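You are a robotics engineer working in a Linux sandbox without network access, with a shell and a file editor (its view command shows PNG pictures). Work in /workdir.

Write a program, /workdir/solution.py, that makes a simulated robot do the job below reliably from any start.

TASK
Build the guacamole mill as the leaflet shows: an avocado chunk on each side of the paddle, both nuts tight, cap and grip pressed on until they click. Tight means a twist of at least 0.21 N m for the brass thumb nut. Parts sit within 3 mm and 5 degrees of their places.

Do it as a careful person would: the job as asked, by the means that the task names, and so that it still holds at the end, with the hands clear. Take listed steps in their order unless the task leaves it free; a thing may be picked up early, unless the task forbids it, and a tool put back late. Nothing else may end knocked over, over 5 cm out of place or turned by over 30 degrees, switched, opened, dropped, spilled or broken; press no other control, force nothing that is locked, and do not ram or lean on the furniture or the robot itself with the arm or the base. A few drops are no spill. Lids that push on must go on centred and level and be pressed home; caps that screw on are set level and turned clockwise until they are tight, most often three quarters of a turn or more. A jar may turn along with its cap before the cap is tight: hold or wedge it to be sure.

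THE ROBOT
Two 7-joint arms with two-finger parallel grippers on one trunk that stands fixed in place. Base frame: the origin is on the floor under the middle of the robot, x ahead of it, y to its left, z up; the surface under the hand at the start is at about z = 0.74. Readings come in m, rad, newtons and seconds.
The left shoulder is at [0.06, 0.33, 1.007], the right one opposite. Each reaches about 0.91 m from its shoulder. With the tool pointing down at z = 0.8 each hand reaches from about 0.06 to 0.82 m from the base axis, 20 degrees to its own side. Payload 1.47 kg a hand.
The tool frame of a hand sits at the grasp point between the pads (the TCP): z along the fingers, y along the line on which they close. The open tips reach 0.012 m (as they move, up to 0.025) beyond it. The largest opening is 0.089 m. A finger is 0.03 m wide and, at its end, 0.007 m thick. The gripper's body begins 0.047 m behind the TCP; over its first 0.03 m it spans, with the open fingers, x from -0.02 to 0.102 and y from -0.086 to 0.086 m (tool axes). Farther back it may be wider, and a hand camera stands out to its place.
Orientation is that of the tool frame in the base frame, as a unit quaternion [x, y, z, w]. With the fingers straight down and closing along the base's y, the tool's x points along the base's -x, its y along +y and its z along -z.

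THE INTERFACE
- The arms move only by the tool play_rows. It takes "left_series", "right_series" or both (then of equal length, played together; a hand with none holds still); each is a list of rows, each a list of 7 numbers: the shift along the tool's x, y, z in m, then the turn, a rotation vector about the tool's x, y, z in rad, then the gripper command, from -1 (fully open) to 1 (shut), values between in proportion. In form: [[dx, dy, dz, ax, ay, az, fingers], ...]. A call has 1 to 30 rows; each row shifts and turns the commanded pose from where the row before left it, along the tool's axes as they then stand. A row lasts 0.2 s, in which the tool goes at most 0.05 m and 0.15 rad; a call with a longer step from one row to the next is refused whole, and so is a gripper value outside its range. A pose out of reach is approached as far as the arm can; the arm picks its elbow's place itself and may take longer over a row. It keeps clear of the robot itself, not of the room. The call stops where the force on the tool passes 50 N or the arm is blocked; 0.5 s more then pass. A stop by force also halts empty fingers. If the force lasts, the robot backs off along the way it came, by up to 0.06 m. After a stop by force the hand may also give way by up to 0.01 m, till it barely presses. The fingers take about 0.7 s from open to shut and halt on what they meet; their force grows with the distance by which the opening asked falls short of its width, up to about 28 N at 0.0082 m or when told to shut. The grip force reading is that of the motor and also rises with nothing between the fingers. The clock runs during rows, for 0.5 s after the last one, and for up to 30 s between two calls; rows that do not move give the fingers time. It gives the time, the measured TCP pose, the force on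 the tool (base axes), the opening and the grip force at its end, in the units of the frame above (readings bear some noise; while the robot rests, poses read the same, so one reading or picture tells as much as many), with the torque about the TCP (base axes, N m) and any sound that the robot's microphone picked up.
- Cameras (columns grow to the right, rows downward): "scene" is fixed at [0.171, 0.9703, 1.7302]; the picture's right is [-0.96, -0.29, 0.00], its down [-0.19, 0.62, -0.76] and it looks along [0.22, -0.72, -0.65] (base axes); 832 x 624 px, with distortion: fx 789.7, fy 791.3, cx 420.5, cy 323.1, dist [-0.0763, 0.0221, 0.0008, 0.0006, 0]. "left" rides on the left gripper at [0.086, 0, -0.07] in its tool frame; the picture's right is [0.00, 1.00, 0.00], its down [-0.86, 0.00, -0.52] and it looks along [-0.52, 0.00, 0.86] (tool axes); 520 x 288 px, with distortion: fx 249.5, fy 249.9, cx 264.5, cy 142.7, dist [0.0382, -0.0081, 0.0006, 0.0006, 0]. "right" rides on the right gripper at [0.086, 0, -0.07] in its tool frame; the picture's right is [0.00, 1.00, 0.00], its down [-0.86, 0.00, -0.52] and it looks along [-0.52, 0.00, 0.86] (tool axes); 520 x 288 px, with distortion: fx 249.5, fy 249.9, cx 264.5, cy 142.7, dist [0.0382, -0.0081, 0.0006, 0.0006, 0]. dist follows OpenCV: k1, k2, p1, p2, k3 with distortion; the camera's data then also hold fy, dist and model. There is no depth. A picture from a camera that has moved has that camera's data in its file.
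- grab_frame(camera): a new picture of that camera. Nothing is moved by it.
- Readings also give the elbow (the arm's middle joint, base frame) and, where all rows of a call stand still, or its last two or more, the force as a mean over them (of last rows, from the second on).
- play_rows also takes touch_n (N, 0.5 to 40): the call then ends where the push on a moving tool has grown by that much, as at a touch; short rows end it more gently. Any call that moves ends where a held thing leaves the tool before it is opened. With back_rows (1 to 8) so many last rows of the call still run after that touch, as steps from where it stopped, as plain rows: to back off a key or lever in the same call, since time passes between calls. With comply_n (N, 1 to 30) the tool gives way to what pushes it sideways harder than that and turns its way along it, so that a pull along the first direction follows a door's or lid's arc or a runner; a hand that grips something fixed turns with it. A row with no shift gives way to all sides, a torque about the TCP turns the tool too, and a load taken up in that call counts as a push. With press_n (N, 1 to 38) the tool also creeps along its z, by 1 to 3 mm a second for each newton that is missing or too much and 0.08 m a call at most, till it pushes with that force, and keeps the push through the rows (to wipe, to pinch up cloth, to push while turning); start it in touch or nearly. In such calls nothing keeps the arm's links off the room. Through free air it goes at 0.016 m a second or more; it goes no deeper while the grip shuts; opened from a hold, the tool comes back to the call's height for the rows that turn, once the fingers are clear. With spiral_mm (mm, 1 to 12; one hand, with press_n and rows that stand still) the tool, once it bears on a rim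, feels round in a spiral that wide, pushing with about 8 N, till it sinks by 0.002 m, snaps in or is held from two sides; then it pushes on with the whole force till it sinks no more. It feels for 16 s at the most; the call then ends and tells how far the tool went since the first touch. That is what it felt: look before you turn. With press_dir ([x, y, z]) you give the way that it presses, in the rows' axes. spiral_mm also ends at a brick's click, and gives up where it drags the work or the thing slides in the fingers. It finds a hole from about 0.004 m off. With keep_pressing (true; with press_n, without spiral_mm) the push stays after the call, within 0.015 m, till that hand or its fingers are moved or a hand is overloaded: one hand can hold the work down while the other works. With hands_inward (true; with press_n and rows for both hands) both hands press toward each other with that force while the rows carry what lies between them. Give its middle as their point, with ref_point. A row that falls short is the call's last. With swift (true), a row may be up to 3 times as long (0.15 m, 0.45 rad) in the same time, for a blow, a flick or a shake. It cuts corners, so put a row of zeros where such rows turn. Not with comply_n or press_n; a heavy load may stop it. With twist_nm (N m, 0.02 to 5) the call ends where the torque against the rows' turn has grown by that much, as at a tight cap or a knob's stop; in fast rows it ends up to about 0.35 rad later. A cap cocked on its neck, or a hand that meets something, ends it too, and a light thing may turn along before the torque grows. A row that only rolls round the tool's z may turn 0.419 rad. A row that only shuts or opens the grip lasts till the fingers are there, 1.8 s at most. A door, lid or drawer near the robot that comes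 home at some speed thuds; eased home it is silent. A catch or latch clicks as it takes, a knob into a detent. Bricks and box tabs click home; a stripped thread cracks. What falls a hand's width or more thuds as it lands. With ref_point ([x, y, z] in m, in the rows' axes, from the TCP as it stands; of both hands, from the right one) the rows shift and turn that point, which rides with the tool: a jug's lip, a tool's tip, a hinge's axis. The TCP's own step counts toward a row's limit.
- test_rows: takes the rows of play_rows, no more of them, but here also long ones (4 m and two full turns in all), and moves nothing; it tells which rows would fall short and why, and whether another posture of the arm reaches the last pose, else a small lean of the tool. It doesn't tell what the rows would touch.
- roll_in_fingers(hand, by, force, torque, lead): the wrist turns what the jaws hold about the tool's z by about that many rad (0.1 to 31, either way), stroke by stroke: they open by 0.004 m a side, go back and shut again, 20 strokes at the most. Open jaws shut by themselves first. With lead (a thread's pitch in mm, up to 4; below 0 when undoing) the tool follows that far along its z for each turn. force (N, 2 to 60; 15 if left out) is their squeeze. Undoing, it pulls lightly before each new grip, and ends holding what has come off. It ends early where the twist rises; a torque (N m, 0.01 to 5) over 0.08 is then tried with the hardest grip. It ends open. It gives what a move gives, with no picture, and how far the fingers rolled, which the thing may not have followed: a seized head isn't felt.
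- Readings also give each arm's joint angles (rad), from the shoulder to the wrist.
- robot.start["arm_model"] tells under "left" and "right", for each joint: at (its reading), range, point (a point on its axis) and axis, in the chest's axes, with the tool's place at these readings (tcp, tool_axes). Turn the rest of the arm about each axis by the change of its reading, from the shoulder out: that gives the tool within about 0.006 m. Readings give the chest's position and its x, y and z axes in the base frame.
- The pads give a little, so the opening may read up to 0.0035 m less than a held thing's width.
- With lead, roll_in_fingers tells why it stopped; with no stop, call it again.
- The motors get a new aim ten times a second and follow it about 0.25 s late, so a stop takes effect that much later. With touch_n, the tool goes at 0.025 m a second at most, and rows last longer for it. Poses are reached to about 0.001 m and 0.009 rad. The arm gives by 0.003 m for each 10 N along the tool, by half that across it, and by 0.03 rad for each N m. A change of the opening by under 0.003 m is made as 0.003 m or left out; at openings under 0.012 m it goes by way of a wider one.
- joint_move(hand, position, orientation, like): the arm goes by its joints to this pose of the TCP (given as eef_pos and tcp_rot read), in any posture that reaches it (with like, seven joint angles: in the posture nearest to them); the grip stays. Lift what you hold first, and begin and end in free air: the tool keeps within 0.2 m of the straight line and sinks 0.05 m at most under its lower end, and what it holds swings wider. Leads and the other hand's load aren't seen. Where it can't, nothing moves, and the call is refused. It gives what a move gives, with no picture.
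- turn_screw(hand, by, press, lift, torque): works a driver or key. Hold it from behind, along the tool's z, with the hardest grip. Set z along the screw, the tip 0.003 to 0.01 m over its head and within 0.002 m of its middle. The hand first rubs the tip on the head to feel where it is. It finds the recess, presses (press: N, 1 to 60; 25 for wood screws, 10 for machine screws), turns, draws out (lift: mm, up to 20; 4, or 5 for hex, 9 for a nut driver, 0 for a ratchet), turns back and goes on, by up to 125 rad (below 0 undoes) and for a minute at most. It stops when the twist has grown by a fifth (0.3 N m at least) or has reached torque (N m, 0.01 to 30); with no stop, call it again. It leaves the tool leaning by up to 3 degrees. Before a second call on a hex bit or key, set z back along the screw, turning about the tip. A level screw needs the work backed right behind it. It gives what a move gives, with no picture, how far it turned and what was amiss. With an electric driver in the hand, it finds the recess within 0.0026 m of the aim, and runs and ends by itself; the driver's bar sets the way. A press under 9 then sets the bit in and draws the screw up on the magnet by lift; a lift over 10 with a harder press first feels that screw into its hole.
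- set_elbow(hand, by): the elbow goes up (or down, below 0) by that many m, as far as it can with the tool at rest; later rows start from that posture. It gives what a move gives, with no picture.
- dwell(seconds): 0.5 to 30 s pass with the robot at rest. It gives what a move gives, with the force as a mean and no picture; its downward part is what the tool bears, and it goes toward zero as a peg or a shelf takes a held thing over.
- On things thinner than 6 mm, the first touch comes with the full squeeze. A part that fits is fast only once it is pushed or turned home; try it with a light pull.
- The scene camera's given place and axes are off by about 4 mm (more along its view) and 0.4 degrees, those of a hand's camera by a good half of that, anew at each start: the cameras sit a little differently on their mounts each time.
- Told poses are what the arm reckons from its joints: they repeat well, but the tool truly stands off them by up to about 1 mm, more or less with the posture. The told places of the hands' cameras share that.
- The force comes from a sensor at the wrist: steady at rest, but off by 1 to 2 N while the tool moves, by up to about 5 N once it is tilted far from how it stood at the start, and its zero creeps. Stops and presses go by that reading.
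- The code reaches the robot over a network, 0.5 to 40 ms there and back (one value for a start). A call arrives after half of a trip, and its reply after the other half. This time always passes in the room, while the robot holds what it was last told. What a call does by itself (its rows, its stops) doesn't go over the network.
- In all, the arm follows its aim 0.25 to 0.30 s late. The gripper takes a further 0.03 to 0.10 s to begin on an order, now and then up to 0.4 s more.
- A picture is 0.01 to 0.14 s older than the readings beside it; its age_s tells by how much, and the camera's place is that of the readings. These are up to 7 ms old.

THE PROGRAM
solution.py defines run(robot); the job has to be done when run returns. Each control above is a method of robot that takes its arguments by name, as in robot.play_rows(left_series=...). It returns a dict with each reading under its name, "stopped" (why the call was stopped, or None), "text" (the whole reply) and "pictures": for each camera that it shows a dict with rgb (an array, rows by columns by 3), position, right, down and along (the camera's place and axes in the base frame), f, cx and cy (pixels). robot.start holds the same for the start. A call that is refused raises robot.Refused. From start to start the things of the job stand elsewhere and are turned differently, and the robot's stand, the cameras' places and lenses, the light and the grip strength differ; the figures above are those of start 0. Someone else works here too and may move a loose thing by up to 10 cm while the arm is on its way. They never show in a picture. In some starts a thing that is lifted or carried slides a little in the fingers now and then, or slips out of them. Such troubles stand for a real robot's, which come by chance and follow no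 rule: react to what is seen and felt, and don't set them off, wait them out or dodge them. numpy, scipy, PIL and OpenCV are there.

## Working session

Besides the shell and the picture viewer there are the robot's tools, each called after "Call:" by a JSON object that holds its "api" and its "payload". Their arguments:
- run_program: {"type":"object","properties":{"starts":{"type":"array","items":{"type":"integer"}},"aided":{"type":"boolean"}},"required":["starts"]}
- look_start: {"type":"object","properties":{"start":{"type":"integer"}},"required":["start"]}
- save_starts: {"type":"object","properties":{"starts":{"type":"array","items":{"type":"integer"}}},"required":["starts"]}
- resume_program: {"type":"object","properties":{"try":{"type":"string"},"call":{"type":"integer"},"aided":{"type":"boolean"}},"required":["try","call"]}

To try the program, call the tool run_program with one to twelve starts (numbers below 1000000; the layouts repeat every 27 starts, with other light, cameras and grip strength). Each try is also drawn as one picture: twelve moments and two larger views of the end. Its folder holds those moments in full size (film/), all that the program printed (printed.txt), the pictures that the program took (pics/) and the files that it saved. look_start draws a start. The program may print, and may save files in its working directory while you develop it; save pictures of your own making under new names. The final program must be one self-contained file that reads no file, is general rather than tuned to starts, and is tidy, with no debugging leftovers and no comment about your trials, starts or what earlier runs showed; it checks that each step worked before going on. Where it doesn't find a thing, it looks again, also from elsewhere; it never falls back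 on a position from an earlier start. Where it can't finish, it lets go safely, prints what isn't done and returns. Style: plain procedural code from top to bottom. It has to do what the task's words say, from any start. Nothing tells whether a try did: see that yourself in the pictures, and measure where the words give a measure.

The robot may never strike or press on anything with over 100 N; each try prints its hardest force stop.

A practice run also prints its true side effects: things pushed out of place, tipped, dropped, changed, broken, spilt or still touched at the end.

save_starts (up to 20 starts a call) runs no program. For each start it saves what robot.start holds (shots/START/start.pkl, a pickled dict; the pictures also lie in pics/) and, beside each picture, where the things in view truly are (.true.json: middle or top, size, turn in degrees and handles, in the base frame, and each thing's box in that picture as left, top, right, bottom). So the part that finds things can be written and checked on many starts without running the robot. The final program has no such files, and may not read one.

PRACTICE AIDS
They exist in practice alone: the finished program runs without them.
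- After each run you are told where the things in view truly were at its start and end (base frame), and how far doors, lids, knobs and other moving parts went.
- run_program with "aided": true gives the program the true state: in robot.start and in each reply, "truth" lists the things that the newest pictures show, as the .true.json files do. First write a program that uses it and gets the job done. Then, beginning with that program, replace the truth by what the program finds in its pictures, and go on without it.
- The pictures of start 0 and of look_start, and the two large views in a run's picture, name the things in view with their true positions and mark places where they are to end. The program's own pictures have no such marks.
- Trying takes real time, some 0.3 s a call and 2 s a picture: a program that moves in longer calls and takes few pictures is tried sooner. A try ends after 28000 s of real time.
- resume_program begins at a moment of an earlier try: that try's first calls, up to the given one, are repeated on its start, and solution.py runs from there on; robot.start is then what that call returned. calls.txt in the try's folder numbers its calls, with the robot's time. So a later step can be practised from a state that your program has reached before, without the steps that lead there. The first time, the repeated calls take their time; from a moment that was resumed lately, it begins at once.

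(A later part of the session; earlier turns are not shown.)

```bash
cd /workdir; sed -n '1050,1300p' runs/033_start335/log.txt | grep -v " look \| route \| join \| play .  \[\| line " | cut -c1-190 | head -90
```

```text
1432.3 ===== grip checkpoint 641 real 1399
1451.1 #647 play r {'touch_n': 8} [ 0.2998 -0.1784  0.8746] F [1.6, 0.1, -0.6] T [-0.01, 0.26, 0.0] w 0.0318 0.1  
1452.7 #648 play r {'touch_n': 8} [ 0.3004 -0.1782  0.85  ] F [1.5, 0.0, -0.6] T [-0.02, 0.24, 0.0] w 0.0318 0.1  
1452.7 to beat 0.87
1452.7 hole grip facing -0.57 0.56 50
1452.7 way round grip [ 0.2879 -0.1834  0.7648] 90 [-0.9291 -0.3697  0.0075] -158 None
1452.7 plan left 6.33 0.048 tool lean 47
1462.0 measure deck 0.96 [ 0.5093 -0.0611  0.849 ] [ 0.0014 -0.0001 -0.    ] -180.0
1462.0 measure bridge 0.5 [ 0.5093 -0.0597  0.9209] [-0.0005 -0.     -0.    ] 0.2
1462.0 measure crank 0.63 [ 0.5097 -0.0596  0.9558] [ 0.      0.0001 -0.    ] -1.1
1467.9 hover grip 1.0 [ 0.0001 -0.      0.    ] 89
1469.5 #659 play l {'touch_n': 4} [ 0.2764 -0.1834  0.9209] F [0.8, -0.6, 0.4] T [0.04, 0.13, 0.09] w 0.0483 0.0  {'left hand out of reach, approached as far as the arm can': 'row 1 (row 1: 
1476.1 #660 play l {'touch_n': 4} [ 0.2764 -0.1834  0.9209] F [0.9, -0.7, 0.4] T [0.05, 0.13, 0.1] w 0.0483 0.1  
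1480.0 #661 play l {'touch_n': 4} [ 0.2764 -0.1834  0.9209] F [0.9, -0.5, 0.4] T [0.03, 0.14, 0.08] w 0.0483 0.1  
1482.4 SETBACK the fingers did not close on the grip as they should 
1482.4 ===== grip checkpoint 665 real 1457
1504.0 #673 play r {'touch_n': 8} [ 0.3008 -0.1784  0.878 ] F [1.6, -0.2, -0.6] T [0.01, 0.26, 0.0] w 0.0318 0.1  
1505.8 #674 play r {'touch_n': 8} [ 0.3003 -0.1783  0.8486] F [1.5, 0.0, -0.6] T [0.0, 0.24, 0.0] w 0.0318 0.1  
1505.8 to beat 0.87
1505.8 hole grip facing -0.57 0.57 56
1505.8 way round grip [ 0.2879 -0.1834  0.7648] 90 [-0.9294 -0.3691  0.0022] -158 None
1505.8 plan left 7.87 0.048 tool lean 47
1514.9 measure deck 0.96 [ 0.5092 -0.061   0.849 ] [ 0.0004  0.0002 -0.    ] -179.9
1514.9 measure bridge 0.47 [ 0.5092 -0.0595  0.9208] [-0.0005 -0.     -0.    ] 0.1
1514.9 measure crank 0.65 [ 0.5096 -0.0595  0.9558] [ 0.     -0.0001  0.    ] -1.1
1519.8 hover grip 1.0 [ 0.0002 -0.     -0.    ] 90
1521.4 #684 play l {'touch_n': 4} [ 0.2759 -0.1832  0.922 ] F [0.6, -0.5, 0.6] T [0.03, 0.12, 0.08] w 0.0476 0.1  {'left hand out of reach, approached as far as the arm can': 'row 1 (row 1: 
1528.0 #685 play l {'touch_n': 4} [ 0.2759 -0.1831  0.921 ] F [0.7, -0.2, 0.5] T [0.0, 0.12, 0.05] w 0.0476 0.1  
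1531.9 #686 play l {'touch_n': 4} [ 0.2759 -0.1831  0.921 ] F [0.7, -0.5, 0.6] T [0.02, 0.14, 0.08] w 0.0476 0.0  
1534.2 SETBACK the fingers did not close on the grip as they should 
1534.2 ===== grip checkpoint 690 real 1518
1555.9 #698 play r {'touch_n': 8} [ 0.3001 -0.1778  0.8749] F [1.6, -0.1, -0.7] T [-0.01, 0.25, 0.01] w 0.0318 0.0  
1557.5 #699 play r {'touch_n': 8} [ 0.2994 -0.1781  0.8502] F [1.6, 0.1, -0.6] T [-0.02, 0.26, 0.0] w 0.0318 0.0  
1557.5 to beat 0.86
1557.5 hole grip facing -0.57 0.54 51
1557.5 way round grip [ 0.2877 -0.1833  0.7647] 90 [-0.9263 -0.3767  0.0002] -158 None
1557.5 plan left 9.53 0.048 tool lean 47
1566.1 measure deck 0.97 [ 0.509  -0.0609  0.849 ] [0.0002 0.     0.    ] -180.0
1566.1 measure bridge 0.45 [ 0.5091 -0.0595  0.9209] [-0.0004 -0.     -0.    ] 0.1
1566.1 measure crank 0.62 [ 0.5095 -0.0596  0.9559] [ 0.     -0.0001 -0.    ] -1.0
1571.4 hover grip 0.0 [ 0. -0. -0.] 90
1571.4 SETBACK the grip is no longer where it was 
1571.4 ===== grip checkpoint 709 real 1567
1593.8 #717 play r {'touch_n': 8} [ 0.2998 -0.1787  0.8746] F [1.6, -0.2, -0.7] T [0.01, 0.26, 0.0] w 0.0318 0.0  
1595.3 #718 play r {'touch_n': 8} [ 0.2994 -0.1787  0.8491] F [1.5, -0.2, -0.7] T [0.02, 0.25, -0.01] w 0.0318 0.0  
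1595.3 to beat 0.86
1595.3 hole grip facing -0.57 0.55 51
1595.3 way round grip [ 0.2879 -0.1834  0.7646] 90 [-0.9282 -0.3721  0.0017] -158 None
1595.3 plan left 12.86 0.048 tool lean 47
1605.4 measure deck 0.95 [ 0.5091 -0.0609  0.8491] [ 0.0006 -0.      0.    ] 180.0
1605.4 measure bridge 0.46 [ 0.5091 -0.0595  0.9209] [-0.0005 -0.     -0.    ] 0.1
1605.4 measure crank 0.62 [ 0.5097 -0.0598  0.9559] [ 0.0002 -0.0002  0.    ] -1.3
1610.4 hover grip 0.96 [0.0001 0.     0.    ] 90
1611.9 #728 play l {'touch_n': 4} [ 0.2756 -0.1834  0.9239] F [0.9, -0.6, 0.4] T [0.03, 0.13, 0.09] w 0.0483 0.0  {'left hand out of reach, approached as far as the arm can': 'row 1 (row 1: 
1612.7 #729 play l {'touch_n': 4} [ 0.2756 -0.1834  0.9239] F [0.9, -0.7, 0.3] T [0.05, 0.12, 0.1] w 0.0483 0.1  {'left hand out of reach, approached as far as the arm can': 'row 1 (row 1: t
1619.3 #730 play l {'touch_n': 4} [ 0.2757 -0.1834  0.9239] F [0.9, -0.6, 0.2] T [0.05, 0.11, 0.09] w 0.0483 0.1  
1623.4 #731 play l {'touch_n': 4} [ 0.2756 -0.1834  0.9239] F [0.9, -0.7, 0.2] T [0.05, 0.11, 0.1] w 0.0483 0.0  
1625.8 SETBACK the fingers did not close on the grip as they should 
1625.8 ===== grip checkpoint 735 real 1638
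1647.4 #743 play r {'touch_n': 8} [ 0.2994 -0.1788  0.8747] F [1.8, 0.4, -0.9] T [-0.07, 0.28, 0.0] w 0.0318 0.1  
1649.0 #744 play r {'touch_n': 8} [ 0.2993 -0.1788  0.8501] F [1.7, 0.4, -0.8] T [-0.07, 0.27, 0.01] w 0.0318 0.0  
1649.0 to beat 0.84
1649.0 hole grip facing -0.57 0.53 54
1649.0 way round grip [ 0.2877 -0.1834  0.7646] 90 [-0.9275 -0.3738 -0.0002] -158 None
1649.0 plan left 16.55 0.048 tool lean 47
1658.7 measure deck 0.98 [ 0.5091 -0.0608  0.8491] [0.0005 0.0001 0.    ] 180.0
1658.7 measure bridge 0.48 [ 0.5092 -0.0593  0.9209] [-0.0004 -0.     -0.    ] 0.2
1658.7 measure crank 0.62 [ 0.5095 -0.0595  0.9559] [-0.0002  0.0001 -0.    ] -1.1
1664.8 hover grip 0.0 [-0. -0.  0.] 90
1664.8 SETBACK the grip is no longer where it was 
1664.8 ===== grip checkpoint 754 real 1685
1686.3 #762 play r {'touch_n': 8} [ 0.2998 -0.1786  0.8751] F [1.7, 0.5, -0.7] T [-0.07, 0.27, 0.0] w 0.0318 0.0  
1687.9 #763 play r {'touch_n': 8} [ 0.2997 -0.179   0.8497] F [1.4, 0.4, -1.0] T [-0.06, 0.24, 0.0] w 0.0318 0.0  
1687.9 to beat 0.89
1687.9 hole grip facing -0.57 0.59 47
1687.9 way round grip [ 0.288  -0.1833  0.7647] 90 [-0.9276 -0.3736  0.002 ] -158 None
1687.9 plan left 21.83 0.048 tool lean 33
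1696.9 measure deck 0.96 [ 0.5089 -0.0608  0.849 ] [ 0.0002  0.     -0.    ] 180.0
1696.9 measure bridge 0.45 [ 0.509  -0.0593  0.9209] [-0.0004 -0.     -0.    ] 0.1
1696.9 measure crank 0.66 [ 0.5094 -0.0594  0.9559] [ 0.0001  0.0001 -0.    ] -1.0
1702.6 hover grip 0.92 [-0.0001 -0.     -0.0002] 90
1705.6 #773 play l {'touch_n': 4} [ 0.283  -0.1802  0.8037] F [0.6, -0.9, 0.5] T [0.1, 0.11, 0.08] w 0.0473 0.0  
1707.6 #774 play l {'touch_n': 4} [ 0.2832 -0.1807  0.7838] F [0.7, -0.6, 0.7] T [0.06, 0.14, 0.05] w 0.0473 0.0  
1708.7 in hand 0.66 [ 0.0002 -0.      0.0005] [0.  0.4 0.1] [0.15]
1718.2 in hand 0.85 [-0.0007  0.0001  0.0003] [ 0.1  0.6 -0. ] [0.7  0.63 0.63 0.64 0.6 ]
1720.4 #783 play l {'touch_n': 8} [ 0.5088 -0.1078  1.0158] F [0.6, -0.5, 0.8] T [0.16, 0.06, -0.07] w 0.0259 27.7  
```

```bash
cd /workdir; sed -n '1150,1760p' runs/033_start346/log.txt | grep -v " look \| route \| join \| play . .* w [0-9.]* [0-9.]*  $\| line " | cut -c1-210 | sed 's/array//g' | head -130
```

```text
1510.9 measure deck 0.96 [ 0.5767 -0.1414  0.8492] [ 0.0011  0.0001 -0.    ] -174.7
1510.9 measure bridge 0.47 [ 0.5757 -0.1414  0.9209] [-0.0011 -0.0001 -0.    ] 4.9
1510.9 measure crank 0.55 [ 0.5766 -0.1409  0.9559] [-0.0003  0.0014 -0.    ] 4.6
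1510.9 off crank 0.001 0.3
1510.9 ===== grip checkpoint 712 real 1434
1524.2 to beat 0.91
1524.2 hole grip facing -0.57 0.56 44
1524.2 way round grip [ 0.3125 -0.2983  0.7525] 90 [ 0.0009 -1.     -0.0011] -90 None
1548.7 to beat 0.96
1548.7 hole grip facing -0.57 0.62 40
1548.7 way round grip [ 0.3127 -0.2984  0.7525] 90 [ 0.0155 -0.9999 -0.0008] -89 None
1548.7 SETBACK there is no way to move the grip aside 
1548.7 ===== grip checkpoint 729 real 1493
1569.4 to beat 0.9
1569.4 hole grip facing -0.58 0.6 45
1569.4 way round grip [ 0.3126 -0.2982  0.7524] 90 [ 0.0133 -0.9999 -0.0013] -89 None
1597.1 to beat 0.83
1597.1 hole grip facing -0.57 0.6 45
1597.1 way round grip [ 0.3126 -0.2982  0.7524] 90 [ 0.0133 -0.9999 -0.0013] -89 None
1597.1 SETBACK there is no way to move the grip aside 
1597.1 ===== grip checkpoint 747 real 1583
1618.9 to beat 0.85
1618.9 hole grip facing -0.57 0.59 42
1618.9 way round grip [ 0.3126 -0.2982  0.7524] 90 [ 0.0133 -0.9999 -0.0013] -89 None
1645.4 to beat 0.74
1645.4 hole grip facing -0.57 0.59 45
1645.4 way round grip [ 0.3126 -0.2982  0.7524] 90 [ 0.0133 -0.9999 -0.0013] -89 None
1645.4 SETBACK there is no way to move the grip aside 
1645.4 ===== grip checkpoint 765 real 1654
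1666.6 to beat 0.95
1666.6 hole grip facing -0.58 0.67 39
1666.6 way round grip [ 0.3126 -0.2982  0.7524] 90 [ 0.0133 -0.9999 -0.0013] -89 None
1688.4 to beat 0.94
1688.4 hole grip facing -0.57 0.65 44
1688.4 way round grip [ 0.3126 -0.2982  0.7524] 90 [ 0.0133 -0.9999 -0.0013] -89 None
1688.4 aside grip right 14.89 0.032
1701.3 hover grip 1.0 [ 0.0004 -0.0002  0.    ] 90
1707.1 in hand 0.85 [0.0001 0.0003 0.0001] [ 0.1  0.1 -0.2] [0.41]
1722.4 in hand 0.86 [-0.0001 -0.0002 -0.0005] [-0.1  0.5  0.1] [ 0.63  0.54  0.27 -0.06  0.57]
1727.8 #799 play r {'touch_n': 4} [ 0.4395 -0.3588  0.7894] F [0.5, 0.2, 1.4] T [-0.08, 0.01, 0.01] w 0.026 27.8 stopped in row 8 (right hand): TOUCH {'stopped in row 8 (right hand)': "the force on the tool cha
1727.8 height -0.001 [ 0.0011 -0.0004] True
1731.4 ===== grip checkpoint 802 real 1765
1748.9 to beat 0.91
1748.9 hole grip facing 0.58 0.92 34
1748.9 way round grip [ 0.4281 -0.3621  0.7644] 90 [-0.0035 -1.      0.0033] -90 None
1748.9 plan right 3.24 0.048 tool lean 60
1754.2 measure deck 0.95 [ 0.577  -0.1414  0.8491] [ 0.0014  0.0001 -0.    ] -174.8
1754.2 measure bridge 0.49 [ 0.5761 -0.1414  0.9209] [-0.001  -0.0001 -0.    ] 4.9
1754.2 measure crank 0.58 [ 0.5769 -0.141   0.9559] [-0.0001 -0.0001 -0.    ] 4.5
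1763.0 hover grip 1.0 [-0.0001  0.0001  0.    ] 90
1769.0 in hand 0.7 [-0.0003  0.      0.0014] [-0.   0.1 -0.1] [0.64]
1779.4 in hand 0.95 [ 0.0002 -0.     -0.0001] [-0.  -0.3 -0. ] [ 0.84  0.76  0.73 -0.02  0.8 ]
1786.4 #835 play r {'touch_n': 4} [ 0.5932 -0.2169  1.0149] F [0.8, -0.6, 2.2] T [-0.06, 0.02, 0.02] w 0.0256 28.2 stopped in row 9 (right hand): TOUCH {'stopped in row 9 (right hand)': "the force on the tool c
1786.4 height 0.016 [ 0.0008 -0.0012] True
1787.5 #836 play r {'touch_n': 4} [ 0.5935 -0.2174  1.0132] F [0.6, -0.9, 3.0] T [-0.09, 0.02, 0.03] w 0.0256 27.5 stopped in row 3 (right hand): TOUCH {'stopped in row 3 (right hand)': "the force on the tool c
1787.5 height 0.0143 [ 0.0011 -0.0017] True
1788.6 #837 play r {'touch_n': 4} [ 0.5932 -0.2174  1.0122] F [0.7, -0.4, 2.8] T [-0.1, 0.01, 0.02] w 0.0256 27.6 stopped in row 3 (right hand): TOUCH {'stopped in row 3 (right hand)': "the force on the tool ch
1788.6 height 0.0132 [ 0.0009 -0.0017] True
1793.8 #839 play r {'touch_n': 4} [ 0.5937 -0.2177  1.0063] F [0.8, -1.0, 5.3] T [-0.05, 0.09, 0.04] w 0.0256 28.0 stopped in row 3 (right hand): TOUCH {'stopped in row 3 (right hand)': "the force on the tool c
1793.8 height 0.0073 [ 0.0013 -0.0021] True
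1797.6 ===== grip checkpoint 842 real 1868
1801.6 measure deck 0.94 [ 0.5767 -0.1416  0.8491] [ 0.0006 -0.0001 -0.    ] -174.8
1801.6 measure bridge 0.6 [ 0.5758 -0.1416  0.9209] [-0.0009 -0.0001 -0.    ] 5.0
1801.6 measure crank 0.67 [ 0.5768 -0.1424  0.9558] [ 0.0001 -0.0012  0.    ] 8.2
1801.6 measure grip 1.0 [ 0.5854 -0.2052  0.9624] [-0.0003 -0.0007  0.    ] 8.2
1801.6 off grip 0.0007 0.0
1801.6 ===== cap checkpoint 846 real 1872
1820.0 to beat 0.9
1820.0 hole cap facing -0.57 0.32 53
1820.0 way round cap [ 0.3196 -0.2393  0.7489] 90 [-0.6645 -0.7473  0.0002] -132 None
1837.7 to beat 0.76
1837.7 hole cap facing -0.0 0.8 83
1837.7 way round cap [ 0.3202 -0.2393  0.7487] 90 [-0.6817 -0.7316  0.0007] -133 None
1837.7 aside cap right 12.12 0.024
1847.9 hover cap 0.94 [-0.0002  0.     -0.0003] 90
1853.7 in hand 0.96 [-0.0001 -0.     -0.0002] [ 0.  -0.1 -0. ] [0.76]
1858.2 #877 joint_move REFUSED the robot refused a call: it found no way there; nothing moved
1866.8 #879 play r  [ 0.347  -0.4318  0.8734] F [0.8, -2.0, 1.7] T [-0.05, 0.28, 0.29] w 0.0184 27.5  {'right hand out of reach, approached as far as the arm can': 'row 7 (row 7: joint 7 at its end (1 is at the
1866.8 SETBACK the right hand was short of its goal 
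1866.8 in hand 1.0 [ 0.0001 -0.      0.0001] [-0.  -0.2 -0. ] [ 0.88  0.75  0.35 -0.06  0.78]
1868.0 #883 play r  [ 0.3468 -0.4313  0.8747] F [0.9, -1.9, 1.5] T [-0.05, 0.27, 0.3] w 0.0184 27.8  {'right hand out of reach, approached as far as the arm can': 'row 1 (row 1: joint 7 at its end (1 is at the 
1868.0 #884 joint_move REFUSED the robot refused a call: it found no way there; nothing moved
1882.0 #889 play r {'touch_n': 4} [ 0.3098 -0.2506  0.7676] F [0.4, 1.0, 1.0] T [-0.09, 0.04, -0.02] w 0.0184 28.1 stopped in row 10 (right hand): TOUCH {'stopped in row 10 (right hand)': "the force on the tool
1882.0 height -0.0 [-0.0004 -0.0006] True
1885.6 ===== cap checkpoint 892 real 1966
1903.1 to beat 0.81
1903.1 hole cap facing -0.01 0.74 90
1903.1 way round cap [ 0.3197 -0.2402  0.7488] 90 [-0.6852 -0.7284  0.0019] -133 None
1924.5 to beat 0.81
1924.5 hole cap facing -0.02 0.75 90
1924.5 way round cap [ 0.3196 -0.2401  0.7488] 90 [-0.6967 -0.7174 -0.0005] -134 None
1924.5 aside cap right 15.21 0.024
1935.0 hover cap 0.94 [-0.0003 -0.0001 -0.0001] 90
1940.8 in hand 0.94 [-0. -0. -0.] [-0. -0.  0.] [0.78]
1945.6 #921 joint_move REFUSED the robot refused a call: it found no way there; nothing moved
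1955.3 #923 play r  [ 0.3463 -0.3283  0.8727] F [0.6, -2.0, 2.0] T [-0.18, 0.26, 0.26] w 0.0184 27.8  {'right hand out of reach, approached as far as the arm can': 'row 13 (row 13: joint 7 at its end (1 is at t
1955.3 SETBACK the right hand was short of its goal 
1955.3 in hand 1.0 [0.     0.     0.0001] [ 0. -0. -0.] [ 0.81  0.7   0.49 -0.06  0.73]
1955.3 #927 joint_move REFUSED the robot refused a call: it found no way there; nothing moved
1970.7 #932 play r {'touch_n': 4} [ 0.309  -0.2515  0.7698] F [0.8, 0.4, 0.5] T [-0.04, 0.09, -0.03] w 0.0184 28.0 stopped in row 10 (right hand): TOUCH {'stopped in row 10 (right hand)': "the force on the tool
1970.7 height -0.0002 [-0.0004 -0.0001] True
1974.3 ===== cap checkpoint 935 real 2073
1995.6 to beat 0.81
1995.6 hole cap facing -0.57 0.32 51
1995.6 way round cap [ 0.3192 -0.2401  0.7488] 90 [-0.6684 -0.7438 -0.0016] -132 None
2015.5 to beat 0.75
2015.5 hole cap facing -0.02 0.82 84
2015.5 way round cap [ 0.3196 -0.2404  0.7488] 90 [-0.6847 -0.7288  0.0015] -133 None
2015.5 aside cap right 19.2 0.024
2026.1 hover cap 0.94 [-0.0002  0.     -0.0002] 90
2031.9 in hand 0.92 [-0.0001 -0.0001 -0.0003] [ 0. -0. -0.] [0.77]
2036.8 #965 joint_move REFUSED the robot refused a call: it found no way there; nothing moved
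2046.4 #967 play r  [ 0.3477 -0.3272  0.8732] F [0.4, -1.6, 1.8] T [-0.18, 0.23, 0.18] w 0.0184 28.4  {'right hand out of reach, approached as far as the arm can': 'row 13 (row 13: joint 7 at its end (1 is at t
2046.4 SETBACK the right hand was short of its goal 
2046.4 in hand 1.0 [0.0001 0.     0.    ] [ 0.  -0.1 -0. ] [ 0.81  0.68  0.51 -0.05  0.74]
2046.4 #971 joint_move REFUSED the robot refused a call: it found no way there; nothing moved
2061.6 #976 play r {'touch_n': 4} [ 0.3086 -0.2511  0.7676] F [0.3, 0.4, 0.7] T [-0.07, 0.07, -0.02] w 0.0184 28.2 stopped in row 10 (right hand): TOUCH {'stopped in row 10 (right hand)': "the force on the tool
2061.6 height 0.0001 [-0.0008  0.0004] True
2065.7 ===== cap checkpoint 979 real 2186
2086.9 to beat 0.9
2086.9 hole cap facing -0.57 0.32 58
2086.9 way round cap [ 0.3187 -0.2397  0.7488] 90 [-0.6745 -0.7383 -0.0018] -132 None
2104.6 to beat 0.76
2104.6 hole cap facing -0.01 0.79 92
2104.6 way round cap [ 0.3188 -0.2399  0.7488] 90 [-0.667  -0.7451  0.0012] -132 None
2104.6 aside cap right 20.28 0.024
2114.7 hover cap 1.0 [-0.0001 -0.0001 -0.0003] 90
2120.5 in hand 0.89 [-0.     -0.      0.0002] [ 0.  -0.1 -0. ] [0.75]
2134.0 in hand 1.0 [0.     0.     0.0001] [ 0.  -0.1 -0. ] [ 0.9   0.84 -0.07 -0.03  0.84]
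2138.8 height 0.0 [ 0.0001 -0.0003] False
```

```bash
cd /workdir; ls dev; wc -l dev/[0-9]*.py; diff -rq dev /tmp/dev_033 | head
```

```text
10_head.py
20_camera.py
30_arms.py
40_parts.py
50_seeing.py
60_routes.py
62_survey.py
64_grips.py
66_seats.py
70_steps.py
75_job.py
addbat.py
bench.py
build.sh
dbg.py
dry.py
e1.py
e2.py
e3.py
e4.py
e5.py
fingers.py
geo.py
kin.py
layouts.pkl
lg.sh
lib0.py
lib1.py
mont.py
moved.py
plantest.py
sub.py
t1.py
t2.py
t3.py
tool.py
x_drop.py
x_survey.py
z.py
   100 dev/10_head.py
   123 dev/20_camera.py
   159 dev/30_arms.py
   123 dev/40_parts.py
   358 dev/50_seeing.py
   230 dev/60_routes.py
   133 dev/62_survey.py
   123 dev/64_grips.py
   147 dev/66_seats.py
   630 dev/70_steps.py
   165 dev/75_job.py
  2291 total
```

```bash
cd /workdir; cat dev/10_head.py dev/20_camera.py dev/30_arms.py
```

```text
"""Builds the guacamole mill in the leaflet's order, by sight and by touch."""

import collections
import functools

import cv2
import numpy as np
from scipy.spatial import ConvexHull, cKDTree
from scipy.spatial.transform import Rotation

MM = 0.001
X, Y, Z = np.eye(3)
HANDS = ('right', 'left')
SHOULDERS = {'right': (0.06, -0.33), 'left': (0.06, 0.33)}
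STATE = {}


class Setback(Exception):
    """A step did not go as planned."""


# ---------------------------------------------------------------- geometry

def unit(v):
    return np.asarray(v, float) / max(np.linalg.norm(v), 1e-12)


def turn(vector):
    """Rotation matrix of a rotation vector."""
    return cv2.Rodrigues(np.array(vector, float))[0]


def turn_of(matrix):
    """Rotation vector of a rotation matrix."""
    return Rotation.from_matrix(matrix[:3, :3]).as_rotvec()


def frame(place=(0, 0, 0), axes=None):
    pose = np.eye(4)
    pose[:3, 3] = place
    if axes is not None:
        pose[:3, :3] = axes
    return pose


def inverse(pose):
    return np.linalg.inv(pose)


def apply(pose, points):
    return np.asarray(points, float) @ pose[:3, :3].T + pose[:3, 3]


def shifted(pose, by):
    return frame(pose[:3, 3] + by, pose[:3, :3])


def swing(start, end):
    """The smallest rotation that takes one direction to another."""
    start, end = unit(start), unit(end)
    axis = np.cross(start, end)
    if np.linalg.norm(axis) < 1e-9:
        axis = np.cross(start, X if abs(start[0]) < 0.9 else Y)
    return turn(unit(axis) * np.arccos(np.clip(start @ end, -1, 1)))


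def lean_of(pose):
    """Angle between a thing's own z and the vertical, in degrees."""
    return np.degrees(np.arccos(np.clip(pose[2, 2], -1, 1)))


def heading_of(pose):
    level = swing(pose[:3, 2], Z) @ pose[:3, :3]
    return np.arctan2(level[1, 0], level[0, 0])


def wrap(angle, period=2 * np.pi):
    return (angle + period / 2) % period - period / 2


def circle(radius, z, x=0.0, y=0.0):
    count = int(np.clip(1300 * radius, 16, 72))
    angle = (np.arange(count) + 0.5) * 2 * np.pi / count
    return np.c_[x + radius * np.cos(angle), y + radius * np.sin(angle), np.full(count, float(z))]


def lathe(*profile, x=0.0, y=0.0):
    """Points on a turned shape, from (radius, height) pairs; all in mm."""
    rings = [np.linspace(a, b, int(np.hypot(*np.subtract(a, b)) / 5) + 2) for a, b in zip(profile, profile[1:])]
    return np.vstack([circle(radius * MM, z * MM, x * MM, y * MM) for radius, z in np.vstack(rings or profile)])


def slab(width, length, low, high, corner=0.0, y=0.0, spacing=5):
    """Points in a plate with rounded corners and its length along y; all in mm."""
    grid = np.meshgrid(*[np.linspace(a, b, int((b - a) / spacing) + 2) for a, b in
                         ((-width / 2, width / 2), (-length / 2, length / 2), (low, high))])
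    points = np.stack(grid, -1).reshape(-1, 3)
    beyond = points - np.clip(points, *np.outer([-1, 1], [width / 2 - corner, length / 2 - corner, np.inf]))
    points -= beyond * np.maximum(0, 1 - corner / (np.linalg.norm(beyond, axis=1)[:, None] + 1e-9))
    return (points + Y * y) * MM

# ---------------------------------------------------------------- the hand cameras

CAMERA_DIP = 0.5435
CAMERA_MOUNT = frame([0.086, 0, -0.07], turn(-Y * CAMERA_DIP) @ turn(Z * np.pi / 2))
FULL_OPENING = 0.089
# Straight stretches of the outline of one fully open finger, in the tool's axes.
FINGER_EDGES = MM * np.array([
    [[15.0, -51.6, 11.54], [15.0, -47.6, 11.54]], [[9.0, -44.4, 11.15], [-11.0, -44.4, 11.09]],
    [[-13.88, -44.4, 7.0], [-13.99, -44.4, -12.0]], [[15.0, -52.3, -1.0], [15.0, -52.3, 8.0]],
    [[15.0, -53.28, -22.0], [15.0, -53.23, -8.0]]])


def tip_reach(opening):
    """How far the finger tips reach beyond the TCP at an opening."""
    return np.sqrt(0.055 ** 2 - (opening / 2 - 0.009) ** 2) - 0.0305


def make_view(hand, picture, opening, mount):
    """A picture freed of its distortion, with the poses of its tool and its camera."""
    lens = np.array([[picture['f'], 0, picture['cx']], [0, picture['fy'], picture['cy']], [0, 0, 1]])
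    maps = cv2.initUndistortRectifyMap(lens, np.array(picture['dist'], float), None, lens,
                                       picture['rgb'].shape[1::-1], cv2.CV_32FC1)
    image = cv2.remap(picture['rgb'].astype(np.float32), *maps, cv2.INTER_CUBIC, borderMode=cv2.BORDER_REPLICATE)
    axes = Rotation.from_matrix(np.array([picture['right'], picture['down'], picture['along']]).T).as_matrix()
    tool = frame(picture['position'], axes) @ inverse(CAMERA_MOUNT)
    return {'image': cv2.GaussianBlur(np.maximum(image, 0), (0, 0), 0.7), 'lens': lens, 'tool': tool,
            'eye': tool @ mount, 'hand': hand, 'opening': opening, 'maps': {}}


def project(view, points):
    local = (np.asarray(points, float) - view['eye'][:3, 3]) @ view['eye'][:3, :3]
    return local[..., :2] / np.maximum(local[..., 2:], 0.01) * np.diag(view['lens'])[:2] + view['lens'][:2, 2]


def rays(view, pixels):
    flat = (np.asarray(pixels, float) - view['lens'][:2, 2]) / np.diag(view['lens'])[:2]
    return np.concatenate([flat, np.ones_like(flat[..., :1])], -1) @ view['eye'][:3, :3].T


def on_level(view, pixels, z):
    """Where the rays of pixels meet the level plane at height z."""
    way = rays(view, pixels)
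    return view['eye'][:3, 3] + way * (z - view['eye'][2, 3]) / np.minimum(way[..., 2:], -1e-6)


def sample(image, pixels):
    pixels = np.asarray(pixels, np.float32)
    return cv2.remap(image, pixels[..., 0], pixels[..., 1], cv2.INTER_LINEAR, borderMode=cv2.BORDER_REPLICATE)


def visible(view, points, margin=1.2 * MM):
    """Which points lie inside the picture and not behind a finger."""
    pixels = project(view, points)
    height, width = view['image'].shape[:2]
    seen = (pixels > 5).all(1) & (pixels < [width - 6, height - 6]).all(1)
    to_tool = inverse(view['tool'])
    eye = apply(to_tool, view['eye'][:3, 3])
    way = apply(to_tool, points) - eye + 1e-9
    for low, high in finger_boxes(view['opening']):
        a, b = (low - margin - eye) / way, (high + margin - eye) / way
        enter, leave = np.minimum(a, b).max(1), np.maximum(a, b).min(1)
        seen &= (enter > leave) | (enter > 1)
    return seen


def finger_boxes(opening):
    """Both fingers as boxes (low corner, high corner) in the tool's axes."""
    half, tip = opening / 2, tip_reach(opening)
    one = np.array([[[-0.015, half, tip - 0.011], [0.015, half + 0.0075, tip]],
                    [[-0.016, half, tip - 0.045], [0.016, half + 0.0135, tip - 0.011]],
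                    [[-0.013, half - 0.001, -0.06], [0.013, half + 0.028, tip - 0.041]]])
    return np.concatenate([one, np.sort(one * [1, -1, 1], axis=1)])


def find_edges(view, pixels, normals, reach, likeness):
    """Along each outward normal: the offset of the edge at which likeness falls, and its strength."""
    steps = np.arange(-reach - 3, reach + 3.01, 0.5)
    line = pixels[:, None] + steps[None, :, None] * normals[:, None]
    colour = sample(view['image'], line)
    slope = np.linalg.norm(colour[:, 3:] - colour[:, :-3], axis=2)
    like = sample(likeness, line)
    fall = np.maximum(like[:, :-7] - like[:, 7:], 0)
    slope, middle = slope[:, 2:-2], steps[:-7] + 1.75
    peak = np.zeros(slope.shape, bool)
    peak[:, 1:-1] = (slope[:, 1:-1] >= slope[:, :-2]) & (slope[:, 1:-1] >= slope[:, 2:])
    score = peak * fall * np.minimum(slope / 10, 1) * np.exp(-0.5 * (middle / (reach + 1)) ** 2)
    best, row = np.clip(score.argmax(1), 1, slope.shape[1] - 2), np.arange(len(pixels))
    before, at, after = slope[row, best - 1], slope[row, best], slope[row, best + 1]
    fine = np.clip((before - after) / (2 * (before - 2 * at + after) - 1e-6), -0.5, 0.5)
    return middle[best] + 0.5 * fine, score[row, best]


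def edge_rows(view, spots, pixels, normals, reach, likeness):
    """For spots on an outline: their place, their edge's offset for a shift along each axis, its offset and strength."""
    slopes = [((project(view, spots + 1e-4 * axis) - pixels) * normals).sum(1) / 1e-4 for axis in np.eye(3)]
    return np.c_[spots, np.transpose(slopes), np.transpose(find_edges(view, pixels, normals, reach, likeness))]


def finger_rows(view, reach):
    """The edge rows of the fully open fingers."""
    ends = apply(view['tool'], np.concatenate([FINGER_EDGES, FINGER_EDGES[:, ::-1] * [1, -1, 1]]))
    spots = np.linspace(ends[:, 0], ends[:, 1], 8).reshape(-1, 3)
    pixels = project(view, spots)
    normals = (project(view, spots + 0.01 * np.tile(ends[:, 1] - ends[:, 0], (8, 1))) - pixels)[:, ::-1] * [1, -1]
    normals /= np.linalg.norm(normals, axis=1)[:, None]
    return edge_rows(view, spots, pixels, normals, reach, -np.log(view['image'].mean(2) + 10))


def effect_on(rows, centre, axes):
    """How the offsets of edge rows change with a shift along some axes and a turn about them."""
    return np.c_[rows[:, 3:6] @ axes, np.cross(rows[:, :3] - centre, rows[:, 3:6]) @ axes]


def robust_step(change, offsets, weights, spread, so_far, reach):
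    """Least squares step that explains the edge offsets, with strays weighed down and a prior."""
    step = np.zeros(len(spread))
    for scale in np.maximum([reach / 2, reach / 4, reach / 8, reach / 8], 0.4):
        weight = weights / (1 + ((offsets - change @ step) / scale) ** 2) ** 1.5 / 0.3 ** 2
        normal = change.T @ (change * weight[:, None]) + np.diag(spread ** -2.0)
        step = np.linalg.solve(normal, change.T @ (weight * offsets) - so_far / spread ** 2)
    return step, offsets - change @ step



# ---------------------------------------------------------------- the arms

def command(name, **arguments):
    """Calls one of the robot's controls and keeps its readings."""
    try:
        reply = getattr(STATE['robot'], name)(**arguments)
    except STATE['robot'].Refused as refusal:
        raise Setback(f'the robot refused a call: {refusal}') from refusal
    STATE['readings'].update(reply)
    STATE['heard'] += reply.get('heard') or ''
    return reply


def reading(hand, name):
    return np.array(STATE['readings'][f'{hand}_{name}'], float)


def tool_pose(hand):
    return frame(reading(hand, 'eef_pos'), Rotation.from_quat(reading(hand, 'tcp_rot')).as_matrix())


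def pointing_down(heading, pitch=0.0):
    """Tool axes with the camera toward a heading; a pitch tips the fingers to the camera's side."""
    return turn(Z * heading) @ np.diag([1.0, -1, -1]) @ turn(Y * pitch)


def arm_frames(hand, angles):
    """For rows of joint angles: the tool's poses, and each joint's point and axis."""
    model = {key: np.array(value, float) for key, value in STATE['robot'].start['arm_model'][hand].items()}
    axes = np.tile(np.eye(3), (len(angles), 1, 1))
    shift = np.tile(np.array(STATE['robot'].start['chest position'], float), (len(angles), 1))
    points, directions = [], []
    for point, axis, change in zip(model['point'], model['axis'], (angles - model['at']).T):
        points.append(axes @ point + shift)
        directions.append(axes @ axis)
        axes = axes @ Rotation.from_rotvec(np.outer(change, unit(axis))).as_matrix()
        shift = points[-1] - axes @ point
    poses = np.tile(np.eye(4), (len(angles), 1, 1))
    poses[:, :3, :3], poses[:, :3, 3] = axes @ model['tool_axes'].T, axes @ model['tcp'] + shift
    return poses, np.stack(points, 1), np.stack(directions, 1)


def postures(hand, goals, near=None):
    """Joint angles, with the elbow up, for many tool poses, and which of them the arm takes with ease."""
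    goals = np.array(goals)
    angles = np.zeros((len(goals), 7)) + ([0, 0, 0, 2, 0, 1.2, 0] if near is None else near)
    if near is None:
        outward = goals[:, :3, 3] - [*SHOULDERS[hand], 0]
        level = goals[:, 2, 2] > -0.1
        angles[level, 4] = 2 * np.sign(np.cross(outward, goals[:, :3, 2])[level, 2]) * (1 if hand == 'right' else -1)
    for count in range(40):
        poses, points, axes = arm_frames(hand, angles)
        twist = Rotation.from_matrix(goals[:, :3, :3] @ poses[:, :3, :3].transpose(0, 2, 1)).as_rotvec()
        miss = np.hstack([goals[:, :3, 3] - poses[:, :3, 3], 0.3 * twist])
        effect = np.concatenate([np.cross(axes, poses[:, None, :3, 3] - points), 0.3 * axes], 2)
        effect[:, 2] = 0
        if count < 6 and near is None:
            effect[:, 4] = 0
        pull = np.linalg.solve(effect.transpose(0, 2, 1) @ effect + 2e-4 * np.eye(6), miss[..., None])
        step = (effect @ pull)[..., 0]
        angles += step / np.maximum(1, np.abs(step / [0.4, 0.4, 1, 0.4, 0.3, 0.4, 1.5]).max(1))[:, None]
        if count > 6 and np.abs(step).max() < 1e-3:
            break
    if near is None:
        angles[:, 6] = wrap(angles[:, 6])
    low, high = np.array([-2.0, -1.8, -3, 0.12, -2.8, -0.5, -3.25]), np.array([2.0, 1.8, 3, 3.1, 2.8, 2.9, 3.25])
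    ease = np.linalg.svd(effect, compute_uv=False)[:, 5]
    good = (np.linalg.norm(miss, axis=1) < MM) & (angles > low).all(1) & (angles < high).all(1)
    return angles, good & (ease > np.where(angles[:, 3] < 0.8, 0.018, 0.028))


def rows_between(start, end, fingers, stride):
    way, spin = end[:3, 3] - start[:3, 3], turn_of(inverse(start) @ end)
    count = int(max(1, np.ceil(np.linalg.norm(way) / stride), np.ceil(np.linalg.norm(spin) / 0.1)))
    return [[*(way / count @ start[:3, :3] @ turn(spin * row / count)).tolist(), *(spin / count).tolist(), fingers]
            for row in range(count)]


def play(hand, rows, **options):
    """Plays rows; returns why they were stopped, or None."""
    for first in range(0, len(rows), 30):
        stopped = command('play_rows', **{f'{hand}_series': rows[first:first + 30]}, **options)['stopped']
        if stopped:
            return stopped
    return None


def note_aim(hand, goal, stopped):
    """Keeps the commanded pose, from which the next rows count."""
    astray = np.linalg.norm(tool_pose(hand)[:3, 3] - goal[:3, 3]) > 0.01
    STATE['aim'][hand] = tool_pose(hand) if stopped or astray else goal


def move(hand, *goals, stride=0.025, **options):
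    """Takes the tool in straight lines through some poses; returns why it was stopped, or None."""
    path = [STATE['aim'][hand], *goals]
    stopped = play(hand, [row for start, end in zip(path, goals)
                          for row in rows_between(start, end, STATE['fingers'][hand], stride)], **options)
    note_aim(hand, goals[-1], stopped)
    return stopped


def go(hand, *goals, **options):
    """A move through free air."""
    stopped = move(hand, *goals, **options)
    if stopped:
        raise Setback(f'the {hand} hand was {stopped}')


def lift(hand, height, stride=0.015):
    go(hand, shifted(STATE['aim'][hand], Z * height), stride=stride)


def stand_still(hand, rows=2, **options):
    """Plays rows that do not move the tool, for what the options do."""
    reply = command('play_rows', **{f'{hand}_series': [[0, 0, 0, 0, 0, 0, STATE['fingers'][hand]]] * rows}, **options)
    STATE['aim'][hand] = tool_pose(hand) if options else STATE['aim'][hand]
    return reply


def set_opening(hand, opening):
    fingers = float(np.clip(1 - 2 * opening / FULL_OPENING, -1, 1))
    if fingers != STATE['fingers'][hand]:
        STATE['fingers'][hand] = fingers
        stand_still(hand, 1)


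def swing_to(hand, goal, angles):
    """Takes the tool to a pose by the arm's joints, or, where that is refused, by rows along the same way."""
    try:
        stopped = command('joint_move', hand=hand, position=goal[:3, 3].tolist(),
                          orientation=Rotation.from_matrix(goal[:3, :3]).as_quat().tolist(),
                          like=np.clip(angles, -2.95, [3.1] * 6 + [2.95]).tolist())['stopped']
        note_aim(hand, goal, stopped)
    except Setback:
        now = reading(hand, 'joint angles')
        path = arm_frames(hand, np.linspace(now, angles, int(np.abs(angles - now).max() / 0.09) + 2))[0]
        stopped = move(hand, *path[1:-1], goal)
        if not stopped and np.linalg.norm((tool_pose(hand) - goal)[:3, 3]) > 0.012:
            STATE['missed'][hand].append(goal)
            stopped = 'short of its goal'
    if stopped:
        raise Setback(f'the {hand} hand was {stopped}')


def look(hand):
    picture = command('grab_frame', camera=hand)['pictures'][hand]
    return make_view(hand, picture, float(reading(hand, 'width')), STATE['mount'][hand])


def get_ready(robot):
    STATE.update(robot=robot, readings=dict(robot.start), aim={}, fingers={}, mount={}, wood={}, parts=[], battens=[],
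                 held=None, plan=None, heard='', failed=collections.Counter(), missed={hand: [] for hand in HANDS})
    STATE['least gap'] = 1.5 * MM
    for hand in HANDS:
        STATE['aim'][hand], STATE['fingers'][hand] = tool_pose(hand), -1.0
        STATE['mount'][hand] = calibrate([make_view(hand, robot.start['pictures'][hand], FULL_OPENING, CAMERA_MOUNT)])
```

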